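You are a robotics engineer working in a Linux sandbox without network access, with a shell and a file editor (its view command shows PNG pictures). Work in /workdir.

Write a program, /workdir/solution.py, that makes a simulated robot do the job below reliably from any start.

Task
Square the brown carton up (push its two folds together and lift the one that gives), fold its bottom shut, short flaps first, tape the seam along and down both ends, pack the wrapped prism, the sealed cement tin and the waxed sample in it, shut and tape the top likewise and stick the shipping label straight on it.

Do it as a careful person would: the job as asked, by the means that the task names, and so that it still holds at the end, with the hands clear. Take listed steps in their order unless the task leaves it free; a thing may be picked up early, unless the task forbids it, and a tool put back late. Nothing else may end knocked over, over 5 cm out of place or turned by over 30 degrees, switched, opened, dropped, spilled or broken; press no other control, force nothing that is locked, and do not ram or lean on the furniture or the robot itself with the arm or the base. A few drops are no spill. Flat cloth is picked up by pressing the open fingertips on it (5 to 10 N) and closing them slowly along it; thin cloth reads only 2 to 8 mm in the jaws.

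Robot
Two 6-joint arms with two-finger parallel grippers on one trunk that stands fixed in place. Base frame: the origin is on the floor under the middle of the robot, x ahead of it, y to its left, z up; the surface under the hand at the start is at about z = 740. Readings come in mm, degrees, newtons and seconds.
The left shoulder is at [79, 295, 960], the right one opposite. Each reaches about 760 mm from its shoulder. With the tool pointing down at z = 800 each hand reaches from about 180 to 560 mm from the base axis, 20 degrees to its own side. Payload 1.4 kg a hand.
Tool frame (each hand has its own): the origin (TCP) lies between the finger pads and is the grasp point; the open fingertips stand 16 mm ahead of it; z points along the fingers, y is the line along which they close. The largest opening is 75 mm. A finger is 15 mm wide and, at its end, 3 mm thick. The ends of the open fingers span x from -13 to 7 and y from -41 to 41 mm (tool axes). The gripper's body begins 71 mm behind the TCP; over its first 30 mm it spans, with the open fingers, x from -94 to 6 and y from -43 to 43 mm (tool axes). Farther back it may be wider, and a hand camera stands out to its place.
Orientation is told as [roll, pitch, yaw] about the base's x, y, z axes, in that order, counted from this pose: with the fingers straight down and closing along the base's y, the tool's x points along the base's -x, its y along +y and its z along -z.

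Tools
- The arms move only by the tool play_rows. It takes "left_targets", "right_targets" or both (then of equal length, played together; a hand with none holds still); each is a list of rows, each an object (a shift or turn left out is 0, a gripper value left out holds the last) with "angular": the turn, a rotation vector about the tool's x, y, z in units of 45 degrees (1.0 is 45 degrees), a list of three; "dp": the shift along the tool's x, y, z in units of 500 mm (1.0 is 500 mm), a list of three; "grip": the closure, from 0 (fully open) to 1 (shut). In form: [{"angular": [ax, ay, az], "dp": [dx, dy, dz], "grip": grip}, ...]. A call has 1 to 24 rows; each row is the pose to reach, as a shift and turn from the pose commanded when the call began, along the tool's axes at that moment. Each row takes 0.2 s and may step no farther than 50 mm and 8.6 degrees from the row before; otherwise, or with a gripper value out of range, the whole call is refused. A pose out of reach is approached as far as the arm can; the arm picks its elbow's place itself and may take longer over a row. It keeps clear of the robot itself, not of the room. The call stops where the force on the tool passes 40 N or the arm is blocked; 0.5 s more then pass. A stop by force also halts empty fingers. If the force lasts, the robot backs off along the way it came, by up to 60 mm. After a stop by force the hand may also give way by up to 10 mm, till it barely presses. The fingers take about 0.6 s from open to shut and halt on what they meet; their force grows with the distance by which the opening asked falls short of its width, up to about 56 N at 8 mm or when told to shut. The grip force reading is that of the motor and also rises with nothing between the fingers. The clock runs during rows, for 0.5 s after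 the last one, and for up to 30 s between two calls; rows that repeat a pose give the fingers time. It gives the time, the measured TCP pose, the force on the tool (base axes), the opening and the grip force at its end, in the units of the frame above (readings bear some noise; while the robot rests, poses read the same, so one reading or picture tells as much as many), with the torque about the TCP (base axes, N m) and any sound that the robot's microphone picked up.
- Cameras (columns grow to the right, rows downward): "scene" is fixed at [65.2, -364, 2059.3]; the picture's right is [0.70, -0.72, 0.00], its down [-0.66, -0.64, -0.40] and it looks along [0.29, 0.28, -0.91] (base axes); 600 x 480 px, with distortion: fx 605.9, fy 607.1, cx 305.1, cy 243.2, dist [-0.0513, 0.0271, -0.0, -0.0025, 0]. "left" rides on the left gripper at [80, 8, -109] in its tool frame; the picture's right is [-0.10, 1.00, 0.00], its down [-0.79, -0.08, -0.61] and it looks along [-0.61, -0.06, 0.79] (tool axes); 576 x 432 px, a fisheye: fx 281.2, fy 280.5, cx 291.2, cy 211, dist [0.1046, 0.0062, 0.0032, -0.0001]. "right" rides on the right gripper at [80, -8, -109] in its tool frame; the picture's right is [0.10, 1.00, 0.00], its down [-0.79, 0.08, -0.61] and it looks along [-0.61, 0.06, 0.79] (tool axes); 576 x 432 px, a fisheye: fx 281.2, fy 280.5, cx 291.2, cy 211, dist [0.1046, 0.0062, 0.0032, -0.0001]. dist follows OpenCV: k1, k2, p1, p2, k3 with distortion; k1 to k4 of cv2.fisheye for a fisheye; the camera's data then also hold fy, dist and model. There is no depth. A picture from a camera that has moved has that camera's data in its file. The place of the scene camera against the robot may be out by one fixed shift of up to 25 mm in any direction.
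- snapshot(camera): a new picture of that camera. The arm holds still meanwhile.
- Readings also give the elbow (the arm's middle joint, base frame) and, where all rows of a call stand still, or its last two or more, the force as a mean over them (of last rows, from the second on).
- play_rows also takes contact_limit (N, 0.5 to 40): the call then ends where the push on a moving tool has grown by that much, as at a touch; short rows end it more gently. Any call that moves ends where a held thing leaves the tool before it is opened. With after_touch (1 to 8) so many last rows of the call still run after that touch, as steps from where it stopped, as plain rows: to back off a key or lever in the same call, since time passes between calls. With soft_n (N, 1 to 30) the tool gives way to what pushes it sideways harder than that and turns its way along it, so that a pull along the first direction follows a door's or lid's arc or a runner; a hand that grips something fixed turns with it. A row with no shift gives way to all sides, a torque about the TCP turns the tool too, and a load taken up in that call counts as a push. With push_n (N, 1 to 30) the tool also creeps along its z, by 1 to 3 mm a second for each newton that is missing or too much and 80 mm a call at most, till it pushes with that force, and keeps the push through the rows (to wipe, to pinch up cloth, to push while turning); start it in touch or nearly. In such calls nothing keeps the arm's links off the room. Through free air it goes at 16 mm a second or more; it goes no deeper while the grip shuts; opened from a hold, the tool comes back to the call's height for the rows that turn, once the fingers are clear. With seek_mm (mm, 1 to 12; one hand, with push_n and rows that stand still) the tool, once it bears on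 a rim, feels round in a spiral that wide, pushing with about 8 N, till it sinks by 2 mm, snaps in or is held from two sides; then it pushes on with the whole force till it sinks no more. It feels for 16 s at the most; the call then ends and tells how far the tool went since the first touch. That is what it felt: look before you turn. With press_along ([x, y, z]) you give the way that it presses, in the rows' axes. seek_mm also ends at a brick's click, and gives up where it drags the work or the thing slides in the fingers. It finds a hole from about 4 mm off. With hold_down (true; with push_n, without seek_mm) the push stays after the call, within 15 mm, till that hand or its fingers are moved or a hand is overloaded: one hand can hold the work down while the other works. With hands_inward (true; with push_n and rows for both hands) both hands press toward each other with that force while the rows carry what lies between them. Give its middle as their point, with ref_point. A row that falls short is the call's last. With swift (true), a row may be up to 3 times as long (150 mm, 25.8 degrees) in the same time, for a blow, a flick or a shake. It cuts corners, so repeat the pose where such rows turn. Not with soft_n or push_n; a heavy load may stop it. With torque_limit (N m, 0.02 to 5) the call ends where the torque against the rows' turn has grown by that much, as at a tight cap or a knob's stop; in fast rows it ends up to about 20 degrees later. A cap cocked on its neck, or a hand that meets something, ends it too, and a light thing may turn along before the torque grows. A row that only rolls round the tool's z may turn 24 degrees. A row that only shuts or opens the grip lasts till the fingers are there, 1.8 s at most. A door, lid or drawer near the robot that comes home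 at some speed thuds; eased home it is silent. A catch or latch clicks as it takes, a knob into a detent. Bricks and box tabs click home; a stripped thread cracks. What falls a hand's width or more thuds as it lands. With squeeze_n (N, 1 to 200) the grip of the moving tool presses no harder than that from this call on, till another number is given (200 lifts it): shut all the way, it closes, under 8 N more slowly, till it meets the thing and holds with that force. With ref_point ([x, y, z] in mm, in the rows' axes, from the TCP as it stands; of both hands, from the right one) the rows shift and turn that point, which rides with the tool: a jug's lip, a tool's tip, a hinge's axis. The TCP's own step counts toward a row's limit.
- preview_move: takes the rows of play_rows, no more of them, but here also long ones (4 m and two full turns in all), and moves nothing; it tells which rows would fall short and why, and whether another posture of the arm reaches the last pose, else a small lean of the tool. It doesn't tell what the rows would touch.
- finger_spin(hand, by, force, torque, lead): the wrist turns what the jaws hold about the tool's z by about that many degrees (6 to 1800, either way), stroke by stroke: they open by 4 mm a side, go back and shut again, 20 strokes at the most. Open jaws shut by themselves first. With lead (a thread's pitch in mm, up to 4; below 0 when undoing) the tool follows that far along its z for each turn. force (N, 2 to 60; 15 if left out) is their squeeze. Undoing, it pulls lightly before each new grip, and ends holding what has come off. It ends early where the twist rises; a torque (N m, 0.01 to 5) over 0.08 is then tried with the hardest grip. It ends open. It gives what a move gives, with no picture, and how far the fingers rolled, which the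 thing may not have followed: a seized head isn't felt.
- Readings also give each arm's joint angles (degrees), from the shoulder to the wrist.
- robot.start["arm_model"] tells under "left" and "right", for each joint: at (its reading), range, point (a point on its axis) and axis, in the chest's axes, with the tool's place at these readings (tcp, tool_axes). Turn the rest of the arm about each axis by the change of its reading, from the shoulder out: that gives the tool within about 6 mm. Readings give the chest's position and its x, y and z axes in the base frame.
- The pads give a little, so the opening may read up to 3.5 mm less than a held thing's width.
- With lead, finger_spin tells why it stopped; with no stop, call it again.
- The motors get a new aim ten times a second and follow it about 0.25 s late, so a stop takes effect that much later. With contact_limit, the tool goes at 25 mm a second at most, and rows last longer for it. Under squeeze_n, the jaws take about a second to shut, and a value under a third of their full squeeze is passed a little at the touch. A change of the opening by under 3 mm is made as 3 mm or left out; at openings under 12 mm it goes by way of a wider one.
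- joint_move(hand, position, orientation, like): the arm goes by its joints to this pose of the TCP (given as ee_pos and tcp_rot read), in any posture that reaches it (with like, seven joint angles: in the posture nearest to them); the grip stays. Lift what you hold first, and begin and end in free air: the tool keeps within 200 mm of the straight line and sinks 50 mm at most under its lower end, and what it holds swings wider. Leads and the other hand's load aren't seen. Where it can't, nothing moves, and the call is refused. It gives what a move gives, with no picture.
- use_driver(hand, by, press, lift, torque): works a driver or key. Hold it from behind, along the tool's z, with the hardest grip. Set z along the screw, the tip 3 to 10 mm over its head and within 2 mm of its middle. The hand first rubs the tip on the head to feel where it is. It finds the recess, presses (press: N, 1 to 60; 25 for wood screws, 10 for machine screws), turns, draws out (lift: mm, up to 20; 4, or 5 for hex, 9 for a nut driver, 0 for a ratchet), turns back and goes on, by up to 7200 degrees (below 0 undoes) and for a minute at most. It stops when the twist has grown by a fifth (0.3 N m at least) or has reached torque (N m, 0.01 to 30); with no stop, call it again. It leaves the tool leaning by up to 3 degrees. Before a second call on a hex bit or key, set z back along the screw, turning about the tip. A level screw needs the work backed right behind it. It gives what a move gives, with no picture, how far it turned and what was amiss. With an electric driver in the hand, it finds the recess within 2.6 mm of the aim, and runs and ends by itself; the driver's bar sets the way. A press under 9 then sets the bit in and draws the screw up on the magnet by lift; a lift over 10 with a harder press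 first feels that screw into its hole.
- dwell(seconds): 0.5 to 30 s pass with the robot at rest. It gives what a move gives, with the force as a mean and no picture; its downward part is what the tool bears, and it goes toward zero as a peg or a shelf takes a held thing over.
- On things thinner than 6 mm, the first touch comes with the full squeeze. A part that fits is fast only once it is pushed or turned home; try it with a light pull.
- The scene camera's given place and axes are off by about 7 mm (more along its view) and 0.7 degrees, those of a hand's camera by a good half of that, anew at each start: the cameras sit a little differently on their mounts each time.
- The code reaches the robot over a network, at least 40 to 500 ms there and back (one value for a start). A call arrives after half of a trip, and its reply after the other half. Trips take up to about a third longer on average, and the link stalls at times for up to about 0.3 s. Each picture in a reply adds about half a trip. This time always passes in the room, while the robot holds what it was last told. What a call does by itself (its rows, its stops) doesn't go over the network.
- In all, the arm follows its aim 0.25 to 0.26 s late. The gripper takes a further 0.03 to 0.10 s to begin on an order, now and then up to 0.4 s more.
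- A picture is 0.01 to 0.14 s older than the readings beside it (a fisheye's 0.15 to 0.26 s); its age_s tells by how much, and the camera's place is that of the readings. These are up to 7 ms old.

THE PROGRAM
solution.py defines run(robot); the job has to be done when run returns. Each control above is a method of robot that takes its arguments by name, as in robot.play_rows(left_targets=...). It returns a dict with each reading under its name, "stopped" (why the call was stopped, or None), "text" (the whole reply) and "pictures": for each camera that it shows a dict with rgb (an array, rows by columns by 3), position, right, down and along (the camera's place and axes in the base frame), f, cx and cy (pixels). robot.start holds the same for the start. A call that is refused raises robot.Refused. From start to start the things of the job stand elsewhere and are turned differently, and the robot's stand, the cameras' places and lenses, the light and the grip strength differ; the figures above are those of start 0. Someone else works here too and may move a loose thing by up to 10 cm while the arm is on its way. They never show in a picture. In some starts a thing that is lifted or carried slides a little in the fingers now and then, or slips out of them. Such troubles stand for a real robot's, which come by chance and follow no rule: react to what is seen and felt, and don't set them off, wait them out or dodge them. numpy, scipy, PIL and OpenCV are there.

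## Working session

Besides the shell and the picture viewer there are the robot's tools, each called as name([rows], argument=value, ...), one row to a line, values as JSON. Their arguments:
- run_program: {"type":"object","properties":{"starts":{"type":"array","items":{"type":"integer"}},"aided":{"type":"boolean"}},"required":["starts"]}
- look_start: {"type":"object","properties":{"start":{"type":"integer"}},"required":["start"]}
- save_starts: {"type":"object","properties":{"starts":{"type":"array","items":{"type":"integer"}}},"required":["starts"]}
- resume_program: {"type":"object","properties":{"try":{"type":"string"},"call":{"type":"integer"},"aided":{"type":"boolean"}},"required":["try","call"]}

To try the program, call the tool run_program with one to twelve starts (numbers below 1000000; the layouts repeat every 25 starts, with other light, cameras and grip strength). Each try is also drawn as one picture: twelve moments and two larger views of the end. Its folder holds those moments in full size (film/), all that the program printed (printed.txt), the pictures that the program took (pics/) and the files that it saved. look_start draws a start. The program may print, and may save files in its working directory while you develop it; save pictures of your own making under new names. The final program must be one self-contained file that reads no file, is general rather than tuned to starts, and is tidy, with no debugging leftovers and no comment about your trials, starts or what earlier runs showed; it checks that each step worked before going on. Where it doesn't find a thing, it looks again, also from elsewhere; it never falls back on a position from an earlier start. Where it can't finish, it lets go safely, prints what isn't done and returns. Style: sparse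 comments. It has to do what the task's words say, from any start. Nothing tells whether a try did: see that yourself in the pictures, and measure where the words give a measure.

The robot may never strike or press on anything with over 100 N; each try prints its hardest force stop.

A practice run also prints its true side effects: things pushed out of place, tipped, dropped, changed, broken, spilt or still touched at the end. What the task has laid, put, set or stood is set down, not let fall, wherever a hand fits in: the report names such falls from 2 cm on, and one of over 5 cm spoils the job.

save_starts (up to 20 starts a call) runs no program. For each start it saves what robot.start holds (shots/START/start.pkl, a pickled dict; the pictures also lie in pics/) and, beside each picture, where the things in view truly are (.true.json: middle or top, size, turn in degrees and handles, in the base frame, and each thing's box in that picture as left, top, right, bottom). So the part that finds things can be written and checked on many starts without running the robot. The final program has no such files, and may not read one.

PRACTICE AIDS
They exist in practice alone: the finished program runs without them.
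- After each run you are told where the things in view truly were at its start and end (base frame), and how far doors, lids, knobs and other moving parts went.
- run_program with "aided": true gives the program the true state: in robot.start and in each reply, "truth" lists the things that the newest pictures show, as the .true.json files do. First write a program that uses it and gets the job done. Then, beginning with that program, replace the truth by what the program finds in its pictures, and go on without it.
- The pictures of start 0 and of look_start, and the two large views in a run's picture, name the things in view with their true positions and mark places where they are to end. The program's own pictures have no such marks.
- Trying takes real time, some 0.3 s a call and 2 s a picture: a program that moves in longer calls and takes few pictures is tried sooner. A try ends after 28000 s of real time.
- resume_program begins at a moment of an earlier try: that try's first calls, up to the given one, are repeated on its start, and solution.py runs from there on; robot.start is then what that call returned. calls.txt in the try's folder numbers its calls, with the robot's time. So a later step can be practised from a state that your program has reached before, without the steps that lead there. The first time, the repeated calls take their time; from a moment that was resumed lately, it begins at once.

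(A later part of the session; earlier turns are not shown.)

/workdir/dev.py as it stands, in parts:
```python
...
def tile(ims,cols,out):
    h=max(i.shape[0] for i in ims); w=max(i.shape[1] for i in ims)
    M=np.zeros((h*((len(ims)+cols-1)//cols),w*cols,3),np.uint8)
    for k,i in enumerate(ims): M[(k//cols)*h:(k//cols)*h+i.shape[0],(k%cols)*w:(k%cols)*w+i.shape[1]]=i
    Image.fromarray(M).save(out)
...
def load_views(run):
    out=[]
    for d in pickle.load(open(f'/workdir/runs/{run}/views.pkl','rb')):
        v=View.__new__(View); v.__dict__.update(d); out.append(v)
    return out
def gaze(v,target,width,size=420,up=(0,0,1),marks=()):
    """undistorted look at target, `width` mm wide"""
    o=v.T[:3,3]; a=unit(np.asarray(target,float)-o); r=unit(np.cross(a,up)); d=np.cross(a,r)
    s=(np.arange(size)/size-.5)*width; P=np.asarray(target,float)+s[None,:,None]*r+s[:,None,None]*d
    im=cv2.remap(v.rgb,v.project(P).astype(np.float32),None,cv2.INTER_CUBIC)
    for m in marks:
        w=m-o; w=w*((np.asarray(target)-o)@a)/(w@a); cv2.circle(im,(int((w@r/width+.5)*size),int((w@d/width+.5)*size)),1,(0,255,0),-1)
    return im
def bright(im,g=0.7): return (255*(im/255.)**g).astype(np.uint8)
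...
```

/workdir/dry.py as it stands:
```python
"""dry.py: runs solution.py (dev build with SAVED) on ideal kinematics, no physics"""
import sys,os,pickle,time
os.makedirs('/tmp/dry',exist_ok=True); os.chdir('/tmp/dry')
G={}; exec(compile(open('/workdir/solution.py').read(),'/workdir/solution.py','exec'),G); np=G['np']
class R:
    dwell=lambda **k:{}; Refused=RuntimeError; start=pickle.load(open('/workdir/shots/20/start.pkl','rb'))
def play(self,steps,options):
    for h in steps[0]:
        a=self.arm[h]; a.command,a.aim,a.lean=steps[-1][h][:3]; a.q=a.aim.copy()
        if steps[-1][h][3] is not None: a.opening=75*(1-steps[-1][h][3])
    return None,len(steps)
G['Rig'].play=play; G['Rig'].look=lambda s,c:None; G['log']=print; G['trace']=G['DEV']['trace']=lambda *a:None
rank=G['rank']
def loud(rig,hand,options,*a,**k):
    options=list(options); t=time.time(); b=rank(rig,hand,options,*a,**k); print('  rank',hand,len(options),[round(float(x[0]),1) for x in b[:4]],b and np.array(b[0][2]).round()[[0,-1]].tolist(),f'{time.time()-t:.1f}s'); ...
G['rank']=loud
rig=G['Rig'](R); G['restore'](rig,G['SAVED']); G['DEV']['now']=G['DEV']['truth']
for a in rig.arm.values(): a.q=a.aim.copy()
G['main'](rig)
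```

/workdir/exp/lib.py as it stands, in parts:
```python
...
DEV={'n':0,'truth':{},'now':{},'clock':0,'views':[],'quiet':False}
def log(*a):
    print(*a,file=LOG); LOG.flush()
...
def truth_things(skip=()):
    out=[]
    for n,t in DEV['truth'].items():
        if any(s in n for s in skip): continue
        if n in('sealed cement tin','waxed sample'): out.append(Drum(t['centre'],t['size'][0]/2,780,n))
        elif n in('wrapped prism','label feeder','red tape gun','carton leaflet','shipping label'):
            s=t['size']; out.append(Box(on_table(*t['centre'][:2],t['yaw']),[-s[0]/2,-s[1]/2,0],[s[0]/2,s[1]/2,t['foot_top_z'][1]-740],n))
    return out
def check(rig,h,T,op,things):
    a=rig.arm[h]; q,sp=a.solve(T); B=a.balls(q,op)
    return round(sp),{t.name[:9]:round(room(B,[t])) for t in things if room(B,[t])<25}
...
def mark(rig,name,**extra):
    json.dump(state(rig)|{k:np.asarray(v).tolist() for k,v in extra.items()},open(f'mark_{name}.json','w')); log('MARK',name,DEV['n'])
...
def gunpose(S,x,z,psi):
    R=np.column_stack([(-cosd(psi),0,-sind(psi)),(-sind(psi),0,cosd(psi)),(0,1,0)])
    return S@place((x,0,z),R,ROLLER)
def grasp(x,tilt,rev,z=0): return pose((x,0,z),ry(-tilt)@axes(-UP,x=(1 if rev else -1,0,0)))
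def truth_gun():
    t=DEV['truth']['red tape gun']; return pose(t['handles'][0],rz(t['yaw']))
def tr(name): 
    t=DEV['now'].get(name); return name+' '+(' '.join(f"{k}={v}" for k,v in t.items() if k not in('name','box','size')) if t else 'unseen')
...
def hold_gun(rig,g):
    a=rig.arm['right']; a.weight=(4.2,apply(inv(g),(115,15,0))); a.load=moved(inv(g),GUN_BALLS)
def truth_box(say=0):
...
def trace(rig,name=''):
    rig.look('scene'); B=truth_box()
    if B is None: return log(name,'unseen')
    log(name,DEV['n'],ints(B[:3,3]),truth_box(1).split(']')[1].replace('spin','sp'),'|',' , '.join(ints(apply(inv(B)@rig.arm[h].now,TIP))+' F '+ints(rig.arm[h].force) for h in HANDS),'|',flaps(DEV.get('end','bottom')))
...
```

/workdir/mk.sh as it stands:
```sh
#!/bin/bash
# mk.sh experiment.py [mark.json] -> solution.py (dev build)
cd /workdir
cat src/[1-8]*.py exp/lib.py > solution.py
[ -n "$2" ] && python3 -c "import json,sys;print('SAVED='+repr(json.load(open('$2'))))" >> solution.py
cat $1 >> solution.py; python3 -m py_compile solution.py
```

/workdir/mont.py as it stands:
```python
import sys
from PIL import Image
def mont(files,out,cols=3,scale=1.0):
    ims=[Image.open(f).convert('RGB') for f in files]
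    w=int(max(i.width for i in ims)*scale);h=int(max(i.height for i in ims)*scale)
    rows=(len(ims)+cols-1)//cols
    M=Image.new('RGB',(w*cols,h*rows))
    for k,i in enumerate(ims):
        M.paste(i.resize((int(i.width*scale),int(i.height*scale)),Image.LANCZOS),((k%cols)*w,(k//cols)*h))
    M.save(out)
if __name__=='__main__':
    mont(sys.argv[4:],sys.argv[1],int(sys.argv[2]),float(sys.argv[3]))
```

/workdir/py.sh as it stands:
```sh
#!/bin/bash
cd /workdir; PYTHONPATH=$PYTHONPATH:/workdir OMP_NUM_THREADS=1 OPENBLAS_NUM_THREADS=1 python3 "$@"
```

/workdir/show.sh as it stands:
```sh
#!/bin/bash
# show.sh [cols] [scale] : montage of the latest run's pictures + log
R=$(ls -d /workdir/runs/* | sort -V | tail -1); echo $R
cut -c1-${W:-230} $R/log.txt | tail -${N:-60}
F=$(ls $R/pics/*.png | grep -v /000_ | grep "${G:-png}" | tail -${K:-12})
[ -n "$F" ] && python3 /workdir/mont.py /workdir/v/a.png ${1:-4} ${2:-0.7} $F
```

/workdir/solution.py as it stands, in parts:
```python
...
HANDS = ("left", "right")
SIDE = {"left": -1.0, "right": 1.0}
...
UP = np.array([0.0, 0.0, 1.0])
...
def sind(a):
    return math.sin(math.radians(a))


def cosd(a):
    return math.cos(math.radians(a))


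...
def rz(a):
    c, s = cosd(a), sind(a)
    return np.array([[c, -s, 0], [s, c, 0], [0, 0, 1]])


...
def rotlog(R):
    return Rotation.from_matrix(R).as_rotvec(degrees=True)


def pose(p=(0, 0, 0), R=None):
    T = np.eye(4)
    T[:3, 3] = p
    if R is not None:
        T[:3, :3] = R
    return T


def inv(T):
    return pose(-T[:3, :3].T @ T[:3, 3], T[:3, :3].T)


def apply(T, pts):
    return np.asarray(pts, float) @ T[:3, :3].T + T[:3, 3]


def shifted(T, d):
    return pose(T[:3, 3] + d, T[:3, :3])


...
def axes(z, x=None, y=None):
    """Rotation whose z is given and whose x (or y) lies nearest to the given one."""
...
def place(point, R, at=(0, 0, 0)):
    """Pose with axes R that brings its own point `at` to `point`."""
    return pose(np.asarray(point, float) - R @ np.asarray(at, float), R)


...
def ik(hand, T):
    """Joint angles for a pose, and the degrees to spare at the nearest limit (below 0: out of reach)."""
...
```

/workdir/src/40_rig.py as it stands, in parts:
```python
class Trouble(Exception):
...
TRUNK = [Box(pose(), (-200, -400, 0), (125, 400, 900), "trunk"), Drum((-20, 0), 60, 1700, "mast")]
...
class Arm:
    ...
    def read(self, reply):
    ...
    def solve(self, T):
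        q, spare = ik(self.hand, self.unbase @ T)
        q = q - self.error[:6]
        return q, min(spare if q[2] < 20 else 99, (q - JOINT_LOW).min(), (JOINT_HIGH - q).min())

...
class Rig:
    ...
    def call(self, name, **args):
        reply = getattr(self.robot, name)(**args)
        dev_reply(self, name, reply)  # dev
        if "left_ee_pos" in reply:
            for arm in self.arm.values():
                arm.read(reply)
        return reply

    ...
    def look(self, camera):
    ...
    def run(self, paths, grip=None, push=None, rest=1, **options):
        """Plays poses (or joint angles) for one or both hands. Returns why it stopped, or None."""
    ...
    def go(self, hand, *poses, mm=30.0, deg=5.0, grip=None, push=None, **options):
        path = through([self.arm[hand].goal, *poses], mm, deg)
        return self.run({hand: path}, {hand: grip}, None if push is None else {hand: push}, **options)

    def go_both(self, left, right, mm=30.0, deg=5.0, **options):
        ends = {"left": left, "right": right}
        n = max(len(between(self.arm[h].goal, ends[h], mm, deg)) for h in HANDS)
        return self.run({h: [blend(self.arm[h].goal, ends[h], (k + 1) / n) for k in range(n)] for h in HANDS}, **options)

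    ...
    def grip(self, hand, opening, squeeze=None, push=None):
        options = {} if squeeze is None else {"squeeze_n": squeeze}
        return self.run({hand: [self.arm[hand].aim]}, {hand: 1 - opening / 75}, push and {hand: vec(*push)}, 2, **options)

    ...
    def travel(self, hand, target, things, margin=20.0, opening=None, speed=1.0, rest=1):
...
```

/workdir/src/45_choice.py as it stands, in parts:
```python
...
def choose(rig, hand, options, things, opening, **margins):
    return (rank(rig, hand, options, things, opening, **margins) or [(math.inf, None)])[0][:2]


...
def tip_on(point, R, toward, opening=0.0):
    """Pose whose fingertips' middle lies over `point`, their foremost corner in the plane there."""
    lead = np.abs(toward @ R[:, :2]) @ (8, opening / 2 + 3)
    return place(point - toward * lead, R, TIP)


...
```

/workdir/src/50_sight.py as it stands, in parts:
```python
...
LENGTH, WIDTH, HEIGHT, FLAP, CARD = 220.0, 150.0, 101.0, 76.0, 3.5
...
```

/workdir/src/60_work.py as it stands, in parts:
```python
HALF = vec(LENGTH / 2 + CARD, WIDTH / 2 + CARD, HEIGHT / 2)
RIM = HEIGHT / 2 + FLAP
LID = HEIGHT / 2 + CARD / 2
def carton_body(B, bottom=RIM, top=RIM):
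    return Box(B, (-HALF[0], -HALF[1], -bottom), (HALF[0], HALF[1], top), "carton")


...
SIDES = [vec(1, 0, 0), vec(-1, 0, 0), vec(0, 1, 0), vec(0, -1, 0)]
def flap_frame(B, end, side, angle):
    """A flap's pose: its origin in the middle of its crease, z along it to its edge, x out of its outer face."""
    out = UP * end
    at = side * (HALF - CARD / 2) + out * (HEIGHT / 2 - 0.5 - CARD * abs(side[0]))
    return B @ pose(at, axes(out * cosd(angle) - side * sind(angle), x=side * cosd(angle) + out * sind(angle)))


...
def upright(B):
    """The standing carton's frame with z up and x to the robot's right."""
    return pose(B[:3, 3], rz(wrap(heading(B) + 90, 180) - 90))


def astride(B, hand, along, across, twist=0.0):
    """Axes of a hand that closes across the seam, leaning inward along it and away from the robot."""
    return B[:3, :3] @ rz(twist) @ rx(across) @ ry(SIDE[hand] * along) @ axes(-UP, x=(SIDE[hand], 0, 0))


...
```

```bash
cd /workdir && K=3 ./show.sh 3 0.6
```

```text
/workdir/runs/074_start20
fold 1 24.6 [('left', array([-0., -1., -0.]), array([ 0.9, -0. , -0.4]), [0.56, 0.41, 0.32, 0.3]), ('right', array([0., 1., 0.]), array([ 0. ,  0.8, -0.7]), [0.57, 0.66, 0.79, 0.88])]
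 123 430 -66 867  yaw -92.3 sp -179.4 tip 0.1 th 87.9 | -7 78 -69 F -5 3 0 , -30 -64 -104 F 9 2 1 | 87 88 4 17
      lag 11 -4 5 extra [ 0.8 -0.5  0.5] 13 23
 125 429 -75 866  yaw -92.1 sp -179.9 tip -0.1 th 88.0 | -15 78 -68 F -6 2 1 , -30 -57 -101 F 9 2 3 | 87 88 4 24
      lag -5 -3 0 extra [ 0.2 -1.1  0.9] 36 31
 127 428 -75 866  yaw -92.3 sp 180.0 tip 0.0 th 88.0 | -15 78 -68 F -6 2 0 , -29 -55 -100 F 9 3 5 | 87 88 4 26
      lag -10 -3 -3 extra [-0.8 -1.7  1.1] 44 34
 129 428 -76 866  yaw -92.4 sp 180.0 tip 0.0 th 88.0 | -16 78 -68 F -7 2 1 , -29 -52 -100 F 10 3 3 | 88 88 4 28
      lag -9 -3 -3 extra [-1.8 -2.2  1.2] 47 36
 131 428 -78 866  yaw -92.3 sp 180.0 tip 0.0 th 88.0 | -18 78 -68 F -8 2 0 , -29 -49 -98 F 10 2 5 | 88 88 5 33
      lag -8 -2 -3 extra [-2.6 -2.6  1.2] 49 41
 133 428 -80 866  yaw -92.5 sp 180.0 tip -0.0 th 87.5 | -20 78 -68 F -6 2 1 , -28 -42 -93 F 10 2 4 | 88 88 5 43
      lag -4 0 -1 extra [-3.  -2.6  1.2] 54 50
 135 428 -80 866  yaw -92.4 sp -180.0 tip -0.0 th 87.4 | -21 78 -68 F -6 2 -1 , -26 -34 -84 F 7 2 5 | 89 88 5 58
      lag -2 3 0 extra [-3.  -2.2  1. ] 63 62
 137 430 -80 866  yaw -92.3 sp -180.0 tip -0.0 th 87.4 | -22 79 -67 F -2 3 -1 , -19 -4 -63 F 2 0 3 | 90 89 3 88
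      lag 20 8 10 extra [-1.3 -1.2  1.5] 75 85
 139 450 -81 871  yaw -91.2 sp 176.3 tip 0.0 th 87.4 | -21 100 -57 F 0 2 -1 , -17 21 -35 F -1 0 3 | 90 89 1 54
      lag 21 9 17 extra [ 0.2 -0.7  3.1] 90 99
first 140 450 -81 871  yaw -91.2 sp 176.1 tip 0.0 th 87.4 | -21 101 -56 F 0 2 -1 , -17 21 -34 F -1 0 3 | 90 89 1 54
 145 537 -62 867  yaw -113.3 sp 180.0 tip -0.5 th 87.4 | 48 145 -110 F -1 2 -1 , -22 27 -48 F 5 0 5 | 89 88 1 56
      lag -14 -10 -1 extra [-2.8 -0.4  0.5] 13 40
 147 538 -61 866  yaw -113.5 sp -180.0 tip -0.0 th 87.4 | 62 148 -68 F -2 3 0 , -19 22 -50 F 0 0 2 | 89 88 1 55
      lag 5 -2 21 extra [-3.5  0.2  2.8] 53 72
 149 539 -61 866  yaw -113.5 sp -180.0 tip -0.0 th 87.4 | 61 141 -37 F -1 2 1 , -22 18 -52 F 1 1 1 | 89 88 1 46
      lag 17 -1 25 extra [-1.8  0.5  4.1] 85 195
second 150 539 -61 866  yaw -113.5 sp -180.0 tip -0.0 th 87.4 | 61 141 -37 F -1 2 1 , -22 18 -52 F 1 1 1 | 89 88 1 46
153 t277 l [365 -59 984] e[ -0.6 1.3 -10 ]/0.4 F[ 0 0 -2] o69.9 g0 | r [ 534 -45 1008] e[1.3 0.4 3.4]/1.0 F[-4 -1 -1] o0.0 g41 ['left hand out of reach, approached as far as the arm can: row 1 (row 1: the arm would meet the other 
rest 154 538 -61 866  yaw -113.8 sp -180.0 tip -0.0 th 87.4 | 62 145 -112 F 0 0 -2 , -26 16 -133 F -4 -1 -1 | 88 88 1 42
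MARK long 154
```

```bash
cd /workdir && cat >> src/60_work.py <<'EOF'


def crease_long(rig, B, things, last=84, hold=0.0):
    """Pinches each long flap by one end and turns it in, so that both come to rest half shut."""
    def pinch(h, side, slant, flip, angle, back=0.0):
        F, inward = flap_frame(B, 1, side, min(angle, 77)), -SIDE[h] * B[:3, 0]
        edge = flap_frame(B, 1, side, angle)[:3, 2]
        R = axes(inward * cosd(slant) - edge * sind(slant), x=edge * flip)
        return place(apply(F, (0, 0, 63)) - inward * (102 + back), R, (-3, 0, 0))

    def options(h, side):
        for slant in range(-25, 45, 5):
            for flip in (1, -1):
                way = functools.partial(pinch, h, side, slant, flip)
                body = [carton_body(B, top=HEIGHT / 2 - 12)]
                yield abs(slant - 15) / 10, [(T, body) for T in (way(0, 45), way(0), way(40, 45), way(40), way(last))], way

    found = min(({h: choose(rig, h, options(h, SIDES[2] * SIDE[h] * sign), things, 4) for h in HANDS} for sign in (1, -1)),
                key=lambda f: sum(cost for cost, _ in f.values()))
    log("crease", [(h, round(c, 1), w and w.args) for h, (c, w) in found.items()])  # dev
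    ways = {h: way for h, (_, way) in found.items()}
    if None in ways.values():
        raise Trouble("the long flaps are out of reach")
    for h in HANDS:
        rig.travel(h, ways[h](0, 45), things + [carton_body(B)], opening=36)
    rig.go_both(*[ways[h](0) for h in HANDS], mm=10)
    trace(rig, "at")  # dev
    rig.run({h: [ways[h](0)] for h in HANDS}, {h: 1 for h in HANDS}, rest=3)
    trace(rig, "shut " + str([a.opening for a in rig.arm.values()]))  # dev
    angles = np.linspace(0, last, 22)
    DEV['chunk'] = DEV.get('fold', 0)  # dev
    rig.run({h: [ways[h](a) for a in angles] for h in HANDS}, push={h: [-UP * 3 * sind(a) for a in angles] for h in HANDS})
    DEV['chunk'] = 0  # dev
    if hold:
        rig.call("dwell", seconds=hold)
    rig.run({h: [ways[h](a) for a in np.linspace(last, 40, 8)] for h in HANDS})
    rig.run({h: [ways[h](40, back) for back in (0, 0, 0, 10, 25, 45)] for h in HANDS}, {h: 1 - 30 / 75 for h in HANDS})
    trace(rig, "rest")  # dev
EOF
cat > exp/e23.py <<'EOF'
def main(rig):
    DEV['quiet']=True; rig.look('scene'); B=upright(truth_box()); TH=truth_things(); DEV['fold']=6
    rig.go_both(*[shifted(rig.arm[h].goal,UP*70) for h in HANDS])
    crease_long(rig,B,TH,84,10); mark(rig,'long')
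EOF
./mk.sh exp/e23.py runs/066_start20/mark_short.json && ./py.sh dry.py
```

```text
  rank left 28 [30.2] [[10.0, 9.0, 148.0, -74.0, 11.0, 4.0], [15.0, 42.0, 122.0, -81.0, 15.0, 87.0]] 0.0s
  rank right 28 [] [] 0.0s
  rank left 28 [11.1] [[8.0, 38.0, 81.0, 46.0, 32.0, 103.0], [17.0, 35.0, 136.0, -83.0, 47.0, 94.0]] 0.0s
  rank right 28 [] [] 0.0s
crease [('left', np.float64(30.2), ('left', array([-0., -1., -0.]), 0, -1)), ('right', inf, None)]Traceback (most recent call last):
  File "/workdir/dry.py", line 19, in <module>
    G['main'](rig)
    ~~~~~~~~~^^^^^
  File "/workdir/solution.py", line 1424, in main
    crease_long(rig,B,TH,84,10); mark(rig,'long')
    ~~~~~~~~~~~^^^^^^^^^^^^^^^^
  File "/workdir/solution.py", line 1246, in crease_long
    raise Trouble("the long flaps are out of reach")
Trouble: the long flaps are out of reach
```

```bash
cd /workdir && cat > /tmp/a.py <<'EOF'
from dev import *
def pinch(B,h, side, slant, flip, angle, back=0.0):
    F, inward = flap_frame(B, 1, side, min(angle, 77)), -SIDE[h] * B[:3, 0]
    edge = flap_frame(B, 1, side, angle)[:3, 2]
    R = axes(inward * cosd(slant) - edge * sind(slant), x=edge * flip)
    return place(apply(F, (0, 0, 63)) - inward * (102 + back), R, (-3, 0, 0))
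for z in (866,794):
  B=pose((433,-62,z),rz(-92))
  for h,side in (('right',SIDES[2]),('left',SIDES[3]),('right',SIDES[3])):
    for slant in (-15,0,15,30,45):
        for flip in (1,-1):
            r=[ik(h,pinch(B,h,side,slant,flip,a)) for a in (0,40,84)]
            if min(s for q,s in r)>-25: print(z,h,side[1],slant,flip,[(q.round().astype(int).tolist(),round(s)) for q,s in r])
EOF
./py.sh /tmp/a.py
```

```text
866 right 1.0 15 1 [([-5, 48, 74, 68, 15, 79], 13), ([-5, 32, 108, 10, 13, 79], 11), ([-5, 39, 127, -69, 12, 88], 10)]
866 right 1.0 15 -1 [([-2, 40, 69, 71, 15, -91], 13), ([-2, 14, 121, 5, 15, -91], 13), ([-2, 30, 147, -81, 15, -90], 7)]
866 right 1.0 30 1 [([-4, 43, 73, 68, 30, 86], 20), ([-4, 22, 117, 5, 28, 86], 26), ([-5, 34, 138, -76, 27, 89], 12)]
866 right 1.0 30 -1 [([1, 38, 65, 71, 30, -83], 17), ([2, 6, 125, 4, 33, -84], 31), ([4, 27, 155, -87, 36, -89], 1)]
866 right 1.0 45 1 [([-2, 40, 69, 71, 45, 90], 17), ([-2, 13, 122, 5, 45, 90], 28), ([-2, 29, 149, -82, 45, 90], 6)]
866 right 1.0 45 -1 [([6, 39, 57, 76, 46, -79], 12), ([9, 1, 125, 7, 53, -79], 39), ([12, 24, 160, -90, 59, -88], -2)]
866 left -1.0 0 -1 [([17, 14, 140, -65, 15, 0], 13), ([14, 29, 125, -64, 12, 40], 10), ([13, 45, 116, -71, 11, 84], 9)]
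866 left -1.0 15 1 [([16, 15, 133, -10, 20, 133], -15), ([14, 28, 113, 27, 12, 143], -25), ([13, 57, 82, 108, 4, 108], -20)]
794 right 1.0 15 1 [([-5, 55, 78, 57, 15, 79], 13), ([-5, 43, 111, -3, 13, 79], 11), ([-5, 55, 123, -81, 12, 88], 7)]
794 right 1.0 15 -1 [([-2, 44, 79, 57, 15, -91], 13), ([-2, 25, 127, -11, 15, -91], 13), ([-2, 51, 143, -98, 15, -90], -10)]
794 right 1.0 30 1 [([-4, 48, 80, 55, 30, 86], 28), ([-4, 33, 121, -10, 28, 86], 26), ([-5, 52, 135, -90, 27, 89], -2)]
794 right 1.0 30 -1 [([1, 40, 78, 56, 30, -83], 28), ([2, 16, 132, -14, 33, -84], 31), ([4, 51, 151, -107, 36, -89], -19)]
794 right 1.0 45 1 [([-2, 44, 79, 57, 45, 90], 28), ([-2, 23, 128, -11, 45, 90], 28), ([-2, 51, 144, -99, 45, 90], -11)]
794 right 1.0 45 -1 [([6, 39, 74, 60, 46, -79], 28), ([9, 10, 134, -12, 53, -79], 39), ([12, 51, 156, -112, 59, -88], -24)]
794 left -1.0 0 -1 [([17, 32, 142, -84, 15, 0], 4), ([14, 44, 125, -78, 12, 40], 10), ([13, 59, 112, -81, 11, 84], 7)]
794 left -1.0 15 1 [([16, 30, 136, -28, 20, 133], -15), ([14, 39, 116, 13, 12, 143], -25), ([13, 68, 79, 99, 4, 108], -11)]
794 right -1.0 0 1 [([-5, 60, 107, 103, 3, 0], -15), ([-5, 63, 102, 105, 3, 40], -17), ([-5, 65, 100, 106, 3, 84], -18)]
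794 right -1.0 15 1 [([-6, 32, 125, 39, 16, 73], 14), ([-6, 49, 103, 77, 18, 80], 11), ([-6, 68, 86, 111, 19, 89], -23)]
```

```bash
cd /workdir && cat > exp/t1.py <<'EOF'
def pinch(B,h, side, slant, flip, angle, back=0.0):
    F, inward = flap_frame(B, 1, side, min(angle, 77)), -SIDE[h] * B[:3, 0]
    edge = flap_frame(B, 1, side, angle)[:3, 2]
    R = axes(inward * cosd(slant) - edge * sind(slant), x=edge * flip)
    return place(apply(F, (0, 0, 63)) - inward * (102 + back), R, (-3, 0, 0))
def main(rig):
    B=upright(truth_box()); TH=truth_things()+[carton_body(B, top=HEIGHT / 2 - 12)]+TRUNK
    for slant in (10,20,30):
        for flip in (1,-1):
            log(slant,flip,[check(rig,'right',pinch(B,'right',SIDES[2],slant,flip,*a),4,TH) for a in((0,45),(0,0),(40,45),(40,0),(84,0))])
EOF
./mk.sh exp/t1.py runs/066_start20/mark_short.json && ./py.sh dry.py
```

```text
10 1 [(-17, {}), (9, {}), (7, {}), (7, {}), (5, {'carton': 13})]
10 -1 [(-24, {}), (9, {}), (-29, {}), (8, {}), (7, {'carton': 13})]
20 1 [(0, {}), (18, {}), (14, {}), (17, {}), (15, {'carton': 12})]
20 -1 [(-4, {}), (16, {}), (10, {}), (19, {}), (5, {'carton': 11})]
30 1 [(6, {}), (19, {}), (24, {}), (27, {}), (13, {'carton': 12})]
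30 -1 [(2, {}), (15, {}), (23, {}), (31, {}), (1, {'carton': 9})]
```

```bash
cd /workdir && python3 - <<'EOF'
s=open('src/60_work.py').read()
s=s.replace("return place(apply(F, (0, 0, 63)) - inward * (102 + back), R, (-3, 0, 0))","return place(apply(F, (0, 0, 63)) - inward * 102, R, (-3, 0, back))")
s=s.replace("(way(0, 45), way(0), way(40, 45), way(40), way(last))","(way(0, 40), way(0), way(20), way(40, 40), way(40), way(60), way(last))").replace("ways[h](0, 45)","ways[h](0, 40)").replace("(0, 0, 0, 10, 25, 45)","(0, 0, 0, 10, 25, 40)")
open('src/60_work.py','w').write(s)
EOF
./mk.sh exp/e23.py runs/066_start20/mark_short.json && ./py.sh dry.py
```

```text
  rank left 28 [27.3] [[11.0, 9.0, 147.0, -74.0, 12.0, 4.0], [15.0, 42.0, 122.0, -81.0, 15.0, 87.0]] 0.0s
  rank right 28 [7.6] [[-7.0, 45.0, 61.0, 83.0, 36.0, 81.0], [-3.0, 34.0, 140.0, -77.0, 33.0, 91.0]] 0.0s
  rank left 28 [11.1] [[9.0, 36.0, 79.0, 47.0, 32.0, 106.0], [17.0, 35.0, 136.0, -83.0, 47.0, 94.0]] 0.0s
  rank right 28 [] [] 0.0s
crease [('left', np.float64(27.3), ('left', array([-0., -1., -0.]), 0, -1)), ('right', np.float64(7.6), ('right', array([0., 1., 0.]), 35, 1))]
MARK long 116
```

resume_program(try="066_start20", call=115, aided=true)

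```text
start 20: the program ran to its end; ended at 275 s after 21 calls; force stops 0; side effects: none; picture: runs/075_start20/film.png
truly, at the start (base frame, mm): brown carton middle [463.0, -23.0, 742.0], turned -74.0 degrees; wrapped prism middle [385.0, 274.0, 760.0], turned -79.0 degrees; brown carton inside top [420.0, -35.0, 818.0], turned -74.0 degrees; sealed cement tin middle [476.0, 202.0, 760.0], turned -155.0 degrees; waxed sample middle [526.0, 292.0, 760.0], turned -165.0 degrees; shipping label middle [624.0, 200.0, 815.0], turned -95.0 degrees; brown carton left bottom flap middle [371.0, -13.0, 748.0], turned to 0.0 degrees (shut 90.0, open 0.0); brown carton front bottom flap middle [377.0, -48.0, 742.0], turned to 0.0 degrees (shut 90.0, open 0.0); brown carton left wall middle [453.0, 11.0, 748.0], turned to 2.0 degrees (shut 90.0, open 0.0); brown carton back bottom flap middle [419.0, -191.0, 751.0], turned to 0.0 degrees (shut 90.0, open 0.0); brown carton back wall middle [505.0, -167.0, 751.0], turned to 178.0 degrees (shut 90.0, open 0.0); brown carton left top flap middle [534.0, 35.0, 748.0], turned to 0.0 degrees (shut 90.0, open 0.0); brown carton front top flap middle [548.0, 2.0, 742.0], turned to 0.0 degrees (shut 90.0, open 0.0); label feeder middle [650.0, 198.0, 777.0], turned -95.0 degrees; brown carton back top flap middle [590.0, -142.0, 751.0], turned to 0.0 degrees (shut 90.0, open 0.0)
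truly, at the end (base frame, mm): brown carton middle [359.0, -57.0, 866.0], turned -93.0 degrees; wrapped prism middle [385.0, 274.0, 760.0], turned -79.0 degrees; brown carton inside top [435.0, -60.0, 911.0], turned -93.0 degrees; waxed sample middle [526.0, 292.0, 760.0], turned -165.0 degrees; shipping label middle [624.0, 200.0, 815.0], turned -95.0 degrees; brown carton left bottom flap middle [439.0, 13.0, 915.0], turned to 87.8 degrees (shut 90.0, open 0.0); brown carton right bottom flap middle [432.0, -134.0, 915.0], turned to 86.9 degrees (shut 90.0, open 0.0); brown carton left wall middle [441.0, 51.0, 866.0], turned to 89.6 degrees (shut 90.0, open 0.0); brown carton right wall middle [430.0, -172.0, 866.0], turned to 89.6 degrees (shut 90.0, open 0.0); brown carton front bottom flap middle [384.0, -58.0, 946.0], turned to 40.7 degrees (shut 90.0, open 0.0); brown carton back bottom flap middle [488.0, -64.0, 947.0], turned to 38.8 degrees (shut 90.0, open 0.0); brown carton back wall middle [512.0, -65.0, 866.0], turned to 90.4 degrees (shut 90.0, open 0.0); brown carton left top flap middle [441.0, 50.0, 782.0], turned to 1.2 degrees (shut 90.0, open 0.0); brown carton right top flap middle [430.0, -172.0, 782.0], turned to -0.0 degrees (shut 90.0, open 0.0); brown carton front top flap middle [359.0, -57.0, 778.0], turned to 0.4 degrees (shut 90.0, open 0.0); brown carton back top flap middle [511.0, -65.0, 778.0], turned to 1.2 degrees (shut 90.0, open 0.0)
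truly, parts that move: brown carton left bottom flap turns from 90 (shut) to 0 (open) degrees: 0 at the start, 0 to 89 on the way, 87.8 at the end; brown carton front bottom flap turns from 90 (shut) to 0 (open) degrees: 0 at the start, -1.5 to 71.3 on the way, 40.7 at the end; brown carton left wall turns from 90 (shut) to 0 (open) degrees: 2 at the start, 2 to 92 on the way, 89.6 at the end; brown carton back bottom flap turns from 90 (shut) to 0 (open) degrees: 0 at the start, -0.2 to 73.5 on the way, 38.8 at the end; brown carton back wall turns from 90 (shut) to 0 (open) degrees: 178 at the start, 88 to 178 on the way, 90.4 at the end; brown carton left top flap turns from 90 (shut) to 0 (open) degrees: 0 at the start, 0 to 1.2 on the way, 1.2 at the end; brown carton front top flap turns from 90 (shut) to 0 (open) degrees: 0 at the start, -1.2 to 0.8 on the way, 0.4 at the end; brown carton back top flap turns from 90 (shut) to 0 (open) degrees: 0 at the start, 0 to 4.2 on the way, 1.2 at the end
```

```bash
cd /workdir && K=3 ./show.sh 3 0.8
```

```text
/workdir/runs/075_start20
crease [('left', np.float64(27.3), ('left', array([-0., -1., -0.]), 0, -1)), ('right', np.float64(7.6), ('right', array([0., 1., 0.]), 35, 1))]
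at 122 433 -62 866  yaw -91.8 sp -179.9 tip -0.0 th 90.5 | -87 77 -112 F -2 1 0 , 91 -78 -102 F 4 -2 0 | 87 88 -2 0
shut [2.7, 2.7] 124 434 -62 867  yaw -91.6 sp 179.9 tip 0.0 th 90.1 | -88 77 -112 F -1 1 1 , 92 -76 -102 F 4 -1 0 | 87 88 0 0
 126 429 -63 866  yaw -93.1 sp 180.0 tip 0.0 th 92.0 | -86 59 -108 F -3 1 1 , 88 -62 -99 F 2 -2 3 | 87 88 18 16
 128 432 -63 866  yaw -92.9 sp -180.0 tip 0.0 th 91.5 | -86 38 -96 F -2 0 3 , 89 -43 -89 F 1 -1 2 | 88 88 41 41
 130 434 -63 866  yaw -92.4 sp 180.0 tip -0.0 th 91.2 | -87 23 -74 F -2 0 3 , 90 -29 -70 F 0 -1 6 | 89 89 65 67
 132 436 -63 866  yaw -92.8 sp 180.0 tip -0.0 th 91.2 | -87 21 -68 F -3 0 3 , 89 -27 -67 F 0 0 11 | 89 89 70 73
rest 136 436 -61 866  yaw -92.8 sp 180.0 tip 0.0 th 89.6 | -124 42 -101 F 2 0 -1 , 123 -26 -108 F -1 1 -1 | 87 88 41 39
MARK long 136
```

```bash
cd /workdir && cat exp/k1.py; grep -l hold_gun exp/e*.py; cat $(grep -l hold_gun exp/e*.py | tail -1)
```

```text
exec(open('/workdir/dev.py').read())
ROLLER=vec(234,-32,0)
def gunpose(S,x,z,psi):
    R=np.column_stack([(-cosd(psi),0,-sind(psi)),(-sind(psi),0,cosd(psi)),(0,1,0)])
    return S@place((x,0,z),R,ROLLER)
def grasp(x,tilt,rev): return pose((x,0,0),ry(-tilt)@axes(-UP,x=(1 if rev else -1,0,0)))
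KEY=[(-122,-45,95),(-110,12,90),(0,12,70),(110,12,35),(122,-50,20)]
for name,Gs in (('nat',[(20,t,0) for t in(0,30,55)]),('rev',[(52,t,1) for t in(-20,0,20,40)])):
  for g in Gs:
    out=[]
    for c in ((470,-80),(400,-200),(540,-280),(560,-50)):
        ok=[]
        for az in range(0,360,10):
            good=True
            for z in(917,847):
                for k in KEY:
                    T=gunpose(pose((*c,z),rz(az)),*k)@grasp(*g); q,sp=ik('right',T)
                    if sp<4 or room(np.vstack([moved(T,hand_balls('right',24)),arm_balls('right',q)[:-3]]),TRUNK+[TABLE_TOP])<5: good=False
            if good: ok.append(az)
        out.append(f"{ok[0]}..{ok[-1]}({len(ok)})" if ok else '-')
    print(name,g,out)
exp/e10.py
def main(rig):
    C=np.array(SAVED['C']); h='right'; a=rig.arm[h]; DEV['quiet']=True
    g=grasp(55,0,1,-8); hold_gun(rig,g)
    TH=truth_things(('gun',))
    S=C@pose((-35,0,9),rz(-90)); P=lambda x,z,psi:gunpose(S,x,z,psi)@g
    rig.travel(h,P(-10,70,95),TH,speed=.7,rest=2)
    fut=[a.bulk(a.solve(P(x,10,85))[0]) for x in(50,130)]
    q=viewing_posture(rig,'left',apply(S,(20,0,20)),apply(S,(-10,-260,130)),TH+fut,40); rig.travel('left',q,TH); rig.look('left')
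    def where(): log(DEV['n'],'   roller',apply(inv(S)@a.now@inv(g),ROLLER),'F',a.force,a.moment.round(2).tolist(),[k for k in DEV['now'] if 'tape' in k],angles()[-30:])
    rig.go(h,P(-10,25,95),mm=15); rig.go(h,P(-10,10,95),mm=4,rest=3); rig.look('left'); where()
    for x,f,psi in ((25,8,95),(60,14,95),(60,10,120)):
        rig.run({h:[a.aim]},push={h:-UP*f},rest=3)
        rig.go(h,P(x,10,psi),mm=5,deg=2,push=-UP*f,rest=3); rig.look('left'); where()
    rig.go(h,P(90,60,95),mm=8,rest=3); rig.look('left'); where()
    rig.look('scene')
```

View /workdir/runs/075_start20/film.png

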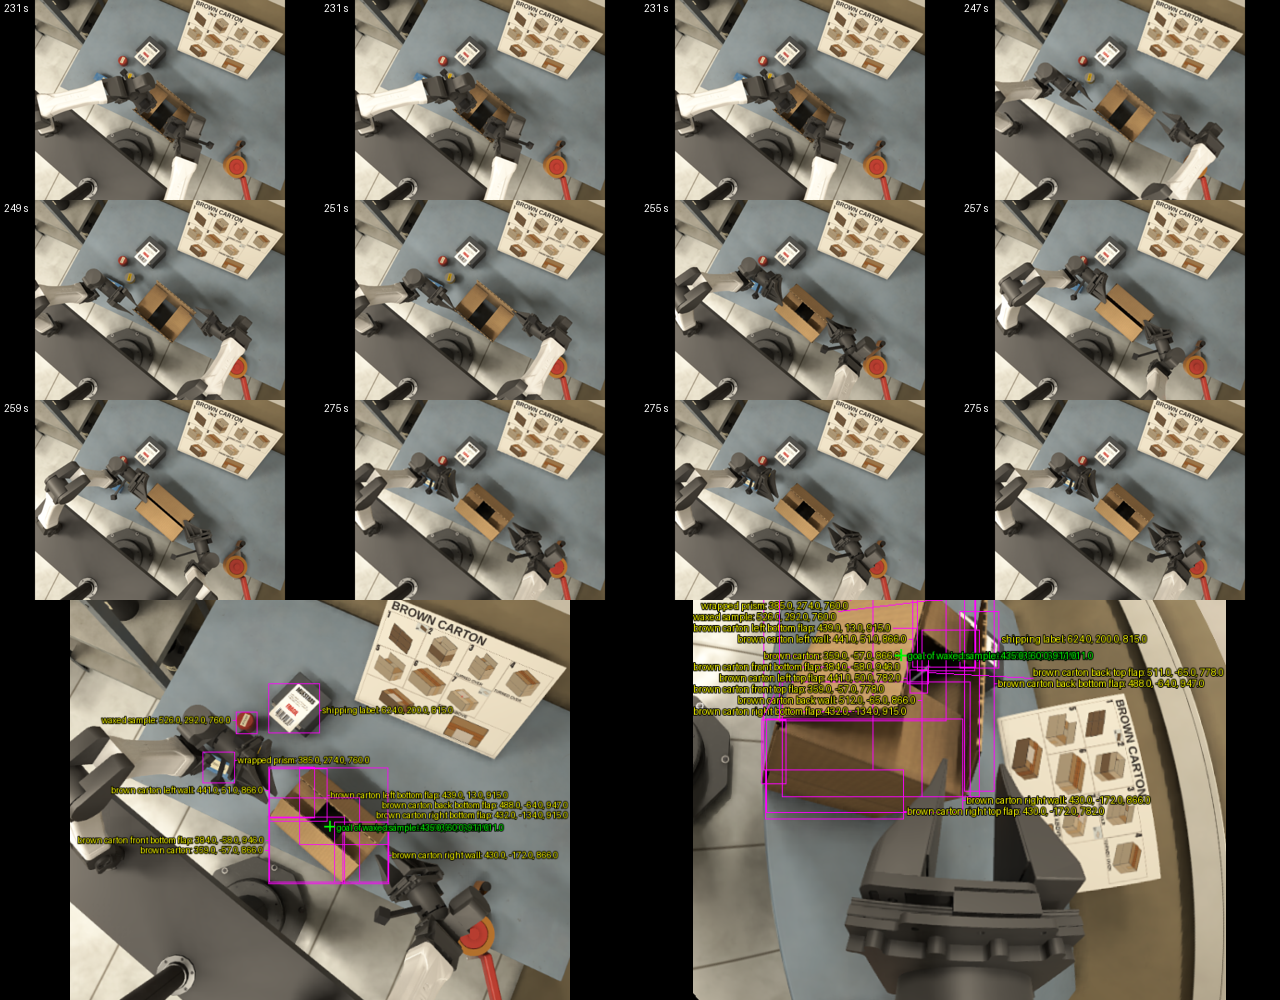

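```bash
cd /workdir && ls -t v | head -60; ls runs | tr '\n' ' '
```

```text
a.png
b.png
003_start0 004_start0 005_start0 006_start20 007_start19 007_start20 007_start3 008_start19 008_start3 009_start20 010_start20 011_start20 012_start20 013_start20 014_start20 015_start20 016_start20 017_start20 018_start20 019_start3 020_start3 021_start3 022_start3 023_start3 024_start3 025_start3 026_start3 027_start3 028_start3 029_start3 030_start3 031_start3 032_start3 033_start3 034_start3 035_start3 036_start28 036_start53 037_start19 037_start20 038_start28 039_start28 040_start28 041_start28 042_start28 043_start28 044_start28 045_start28 046_start20 047_start28 048_start20 049_start20 050_start28 051_start28 052_start20 053_start20 054_start20 055_start20 056_start20 057_start20 058_start20 059_start20 060_start20 061_start20 062_start20 063_start20 064_start20 065_start20 066_start20 067_start20 068_start20 069_start20 070_start20 071_start20 072_start20 073_start20 074_start20 075_start20 
```

```bash
cd /workdir && ls runs/020_start3/pics runs/021_start3/pics | grep png | tr '\n' ' '; cat exp/e9.py | head -40
```

```text
053_right.png 058_right.png 060_right.png 064_right.png 065_scene.png 067_scene.png 072_left.png 074_left.png 077_left.png 082_left.png 084_left.png def main(rig):
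    C=np.array(SAVED['C']); h='right'; a=rig.arm[h]
    TH=truth_things(); G=truth_gun()
    N=grasp(18,0,0,-4)
    log('nat',a.solve(G@N))
    rig.travel(h,shifted(G@N,UP*70),TH,opening=60); rig.go(h,G@N,mm=12); rig.grip(h,0)
    G2=turned(G,rz(38),apply(G,(110,15,0)))
    rig.go(h,shifted(G2@N,UP*2),mm=10,deg=4); rig.grip(h,60); rig.go(h,shifted(G2@N,UP*90)); rig.look(h); log(tr('red tape gun'))
    G=truth_gun(); g=grasp(55,0,1,-8); log('rev',a.solve(G@g)); TH=truth_things()
    rig.travel(h,shifted(G@g,UP*70),TH,opening=50); rig.go(h,G@g,mm=10); rig.look(h); rig.grip(h,0); rig.look(h); log(tr('red tape gun'))
    mark(rig,'held',C=C,G=G)
    rig.go(h,shifted(G@g,UP*120),mm=12); rig.call('dwell',seconds=2); log(a.force,a.moment); rig.look(h); log(tr('red tape gun')); log((a.now@inv(g))[:3,3])
    rig.look('scene'); mark(rig,'up',C=C,G=G)
```

```bash
cd /workdir && cat > /tmp/a.py <<'EOF'
from dev import *
V=load_views('021_start3'); C=np.array(json.load(open('exp/m3_up.json'))['C']); S=C@pose((-35,0,9),rz(-90))
ims=[bright(gaze(V[0],apply(S,(10,0,130)),300,500)),bright(gaze(V[0],apply(S,(-10,0,80)),130,500))]
V=load_views('010_start20')
L=None
for v in V:
    t=v.truth.get('carton leaflet')
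    if t: L=t
print(L)
tile(ims,2,'v/a.png')
EOF
./py.sh /tmp/a.py
```

```text
{'name': 'carton leaflet', 'centre': [912.0, -75.0, 873.0], 'size': [420.0, 193.0, 265.0], 'yaw': -75.0, 'tilt': 0, 'foot_top_z': [740.0, 1005.0]}
```

View /workdir/v/a.png

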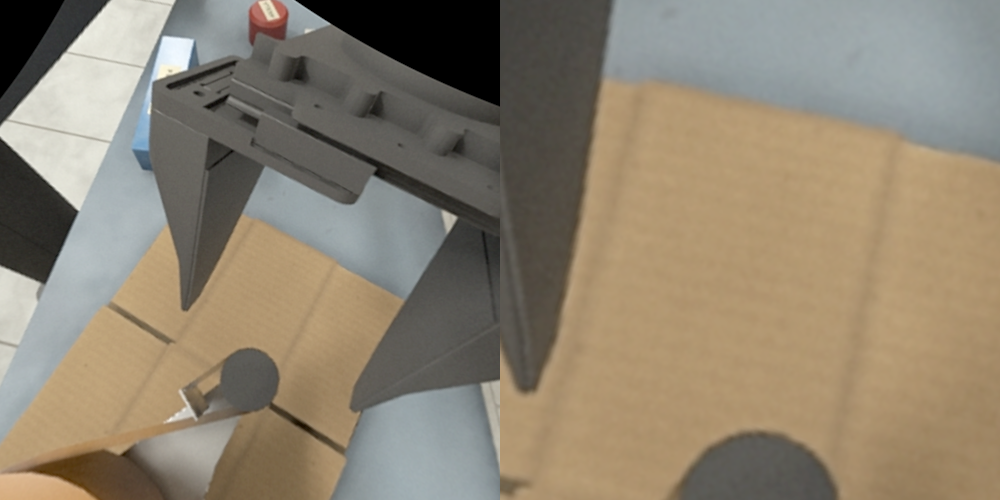

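```bash
cd /workdir && python3 mont.py v/a.png 3 0.8 runs/021_start3/pics/07[27]_left.png runs/021_start3/pics/082_left.png runs/020_start3/pics/05[38]_right.png runs/020_start3/pics/064_right.png
```

```text
(no output)
```

View /workdir/v/a.png

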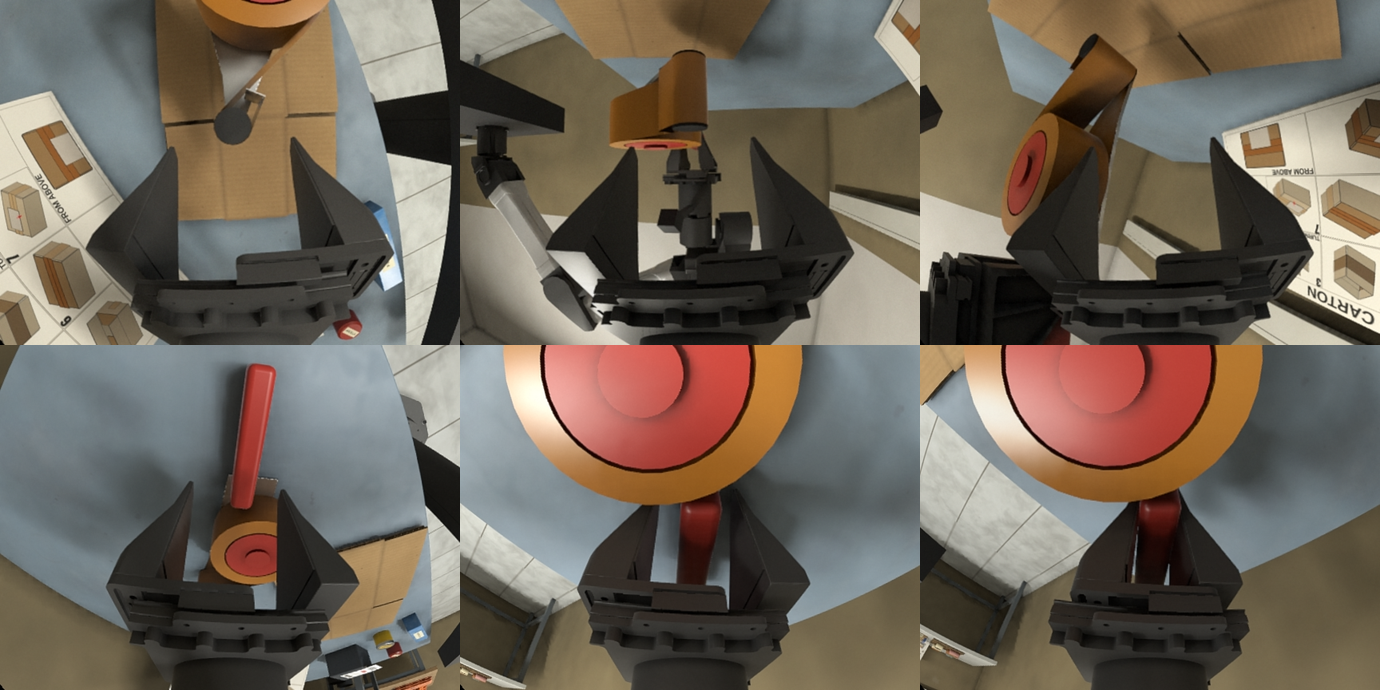

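```bash
cd /workdir && cat >> src/60_work.py <<'EOF'


def pin_flaps(rig, B, things, along=-80.0):
    """The left hand presses both long flaps shut, a finger on each."""
    def reach(angle):
        return float(np.interp(angle, (45, 85), (37.5, 20)))

    def pin(R, angle, lift=0.0):
        height = HEIGHT / 2 - 0.5 + ((HALF[1] - CARD / 2 - reach(angle)) * cosd(angle) + CARD / 2) / sind(angle)
        return tip_on(apply(B, (along, 0, height + lift)), R, -UP)

    def force(angle):
        return -UP * 2 * 420 * np.clip((angle - 40) / 32, 0, 1) * sind(angle) ** 2 / (HALF[1] - CARD / 2 - reach(angle))

    body = [carton_body(B, top=LID)]
    R = choose(rig, "left", [(abs(lean - 25) / 3, [pin(R, 40, 25), (pin(R, 90), body)], R)
                             for lean in range(10, 55, 5) for R in [astride(B, "left", lean, 0)]], things, 75)[1]
    if R is None:
        raise Trouble("the left hand cannot hold the flaps down")
    rig.travel("left", pin(R, 40, 25), things + [carton_body(B, top=RIM - 15)], opening=75)
    rig.go("left", pin(R, 40), mm=8)
    angles = [*np.arange(40, 91, 4.0), 90, 90]
    DEV['chunk'] = DEV.get('fold', 0)  # dev
    rig.run({"left": [pin(R, a) for a in angles]}, {"left": [1 - reach(a) / 37.5 for a in angles]},
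            {"left": [force(a) for a in angles[:-1]] + [force(90) - UP * 4]}, rest=2)
    DEV['chunk'] = 0  # dev
EOF
cat > exp/e24.py <<'EOF'
def main(rig):
    DEV['quiet']=True; rig.look('scene'); B=upright(truth_box()); TH=truth_things(); DEV['fold']=6
    h='right'; a=rig.arm[h]; G=truth_gun(); g=grasp(55,0,1,-8); log(G[:3,3],a.solve(G@g))
    rig.travel(h,shifted(G@g,UP*70),TH+[carton_body(B)],opening=50); rig.go(h,G@g,mm=10); rig.grip(h,0); rig.look(h); log(a.opening,tr('red tape gun'))
    g=inv(truth_gun())@a.now; log('g',g[:3,3],rotlog(g[:3,:3]@grasp(55,0,1,-8)[:3,:3].T))
    hold_gun(rig,g); rig.go(h,shifted(a.goal,UP*100),mm=12); TH=truth_things(('gun',))
    pin_flaps(rig,B,TH); B=upright(truth_box())
    S=B@pose((0,0,LID),rz(180)); P=lambda x,z,psi:gunpose(S,x,z,psi)@g
    for k in[(-150,-50,95),(-125,-50,95),(-110,12,90),(0,12,70),(110,12,35),(125,-50,20),(125,-50,55)]: log(k,a.solve(P(*k)))
    rig.travel(h,P(-155,-50,95),TH+[carton_body(B,top=LID)],speed=.7,rest=2); trace(rig,'ready'); rig.look('left'); rig.look('right')
    mark(rig,'ready',g=g,B=B)
EOF
./mk.sh exp/e24.py runs/075_start20/mark_long.json && ./py.sh dry.py
```

```text
[ 389. -622.  769.] (array([-42. ,  55.5,  73.8,  51. ,  90.8,  89.2]), np.float64(28.829619378042977))
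0.0 red tape gun centre=[437.0, -540.0, 769.0] yaw=49.0 tilt=0 foot_top_z=[740.0, 798.0] handles=[[389.0, -622.0, 769.0]]
g [56.6 -0.  -7.4] [-0.  -0.1  0.2]
  rank left 9 [2.4] [[33.0, 32.0, 57.0, 70.0, 66.0, -55.0], [33.0, 30.0, 76.0, 52.0, 66.0, -55.0]] 0.0s
(-150, -50, 95) (array([ 11.6, -22.6, 154.4, -41.4, 104.3,   5.8]), np.float64(20.57596164396591))
(-125, -50, 95) (array([ 17.9, -20.4, 153.2, -42.3, 110.6,   5.8]), np.float64(21.796889475658304))
(-110, 12, 90) (array([ 25.7, -23.6, 139. , -24.9, 118.4,   0.9]), np.float64(36.04623674143215))
(0, 12, 70) (array([ 53. ,   6. , 114.2, -29.6, 145.7, -19. ]), np.float64(32.3155527569655))
(110, 12, 35) (array([ 66.4,  57. ,  50.3, -16.6, 159.2, -53.9]), np.float64(18.826879053921857))
(125, -50, 20) (array([ 68.1,  88. ,  13.5, -10.9, 160.9, -68.9]), -5.968268191556149)
(125, -50, 55) (array([ 64.4,  45.3,  75.5, -30.1, 157.2, -33.9]), np.float64(20.814218023472222))
MARK ready 136
```

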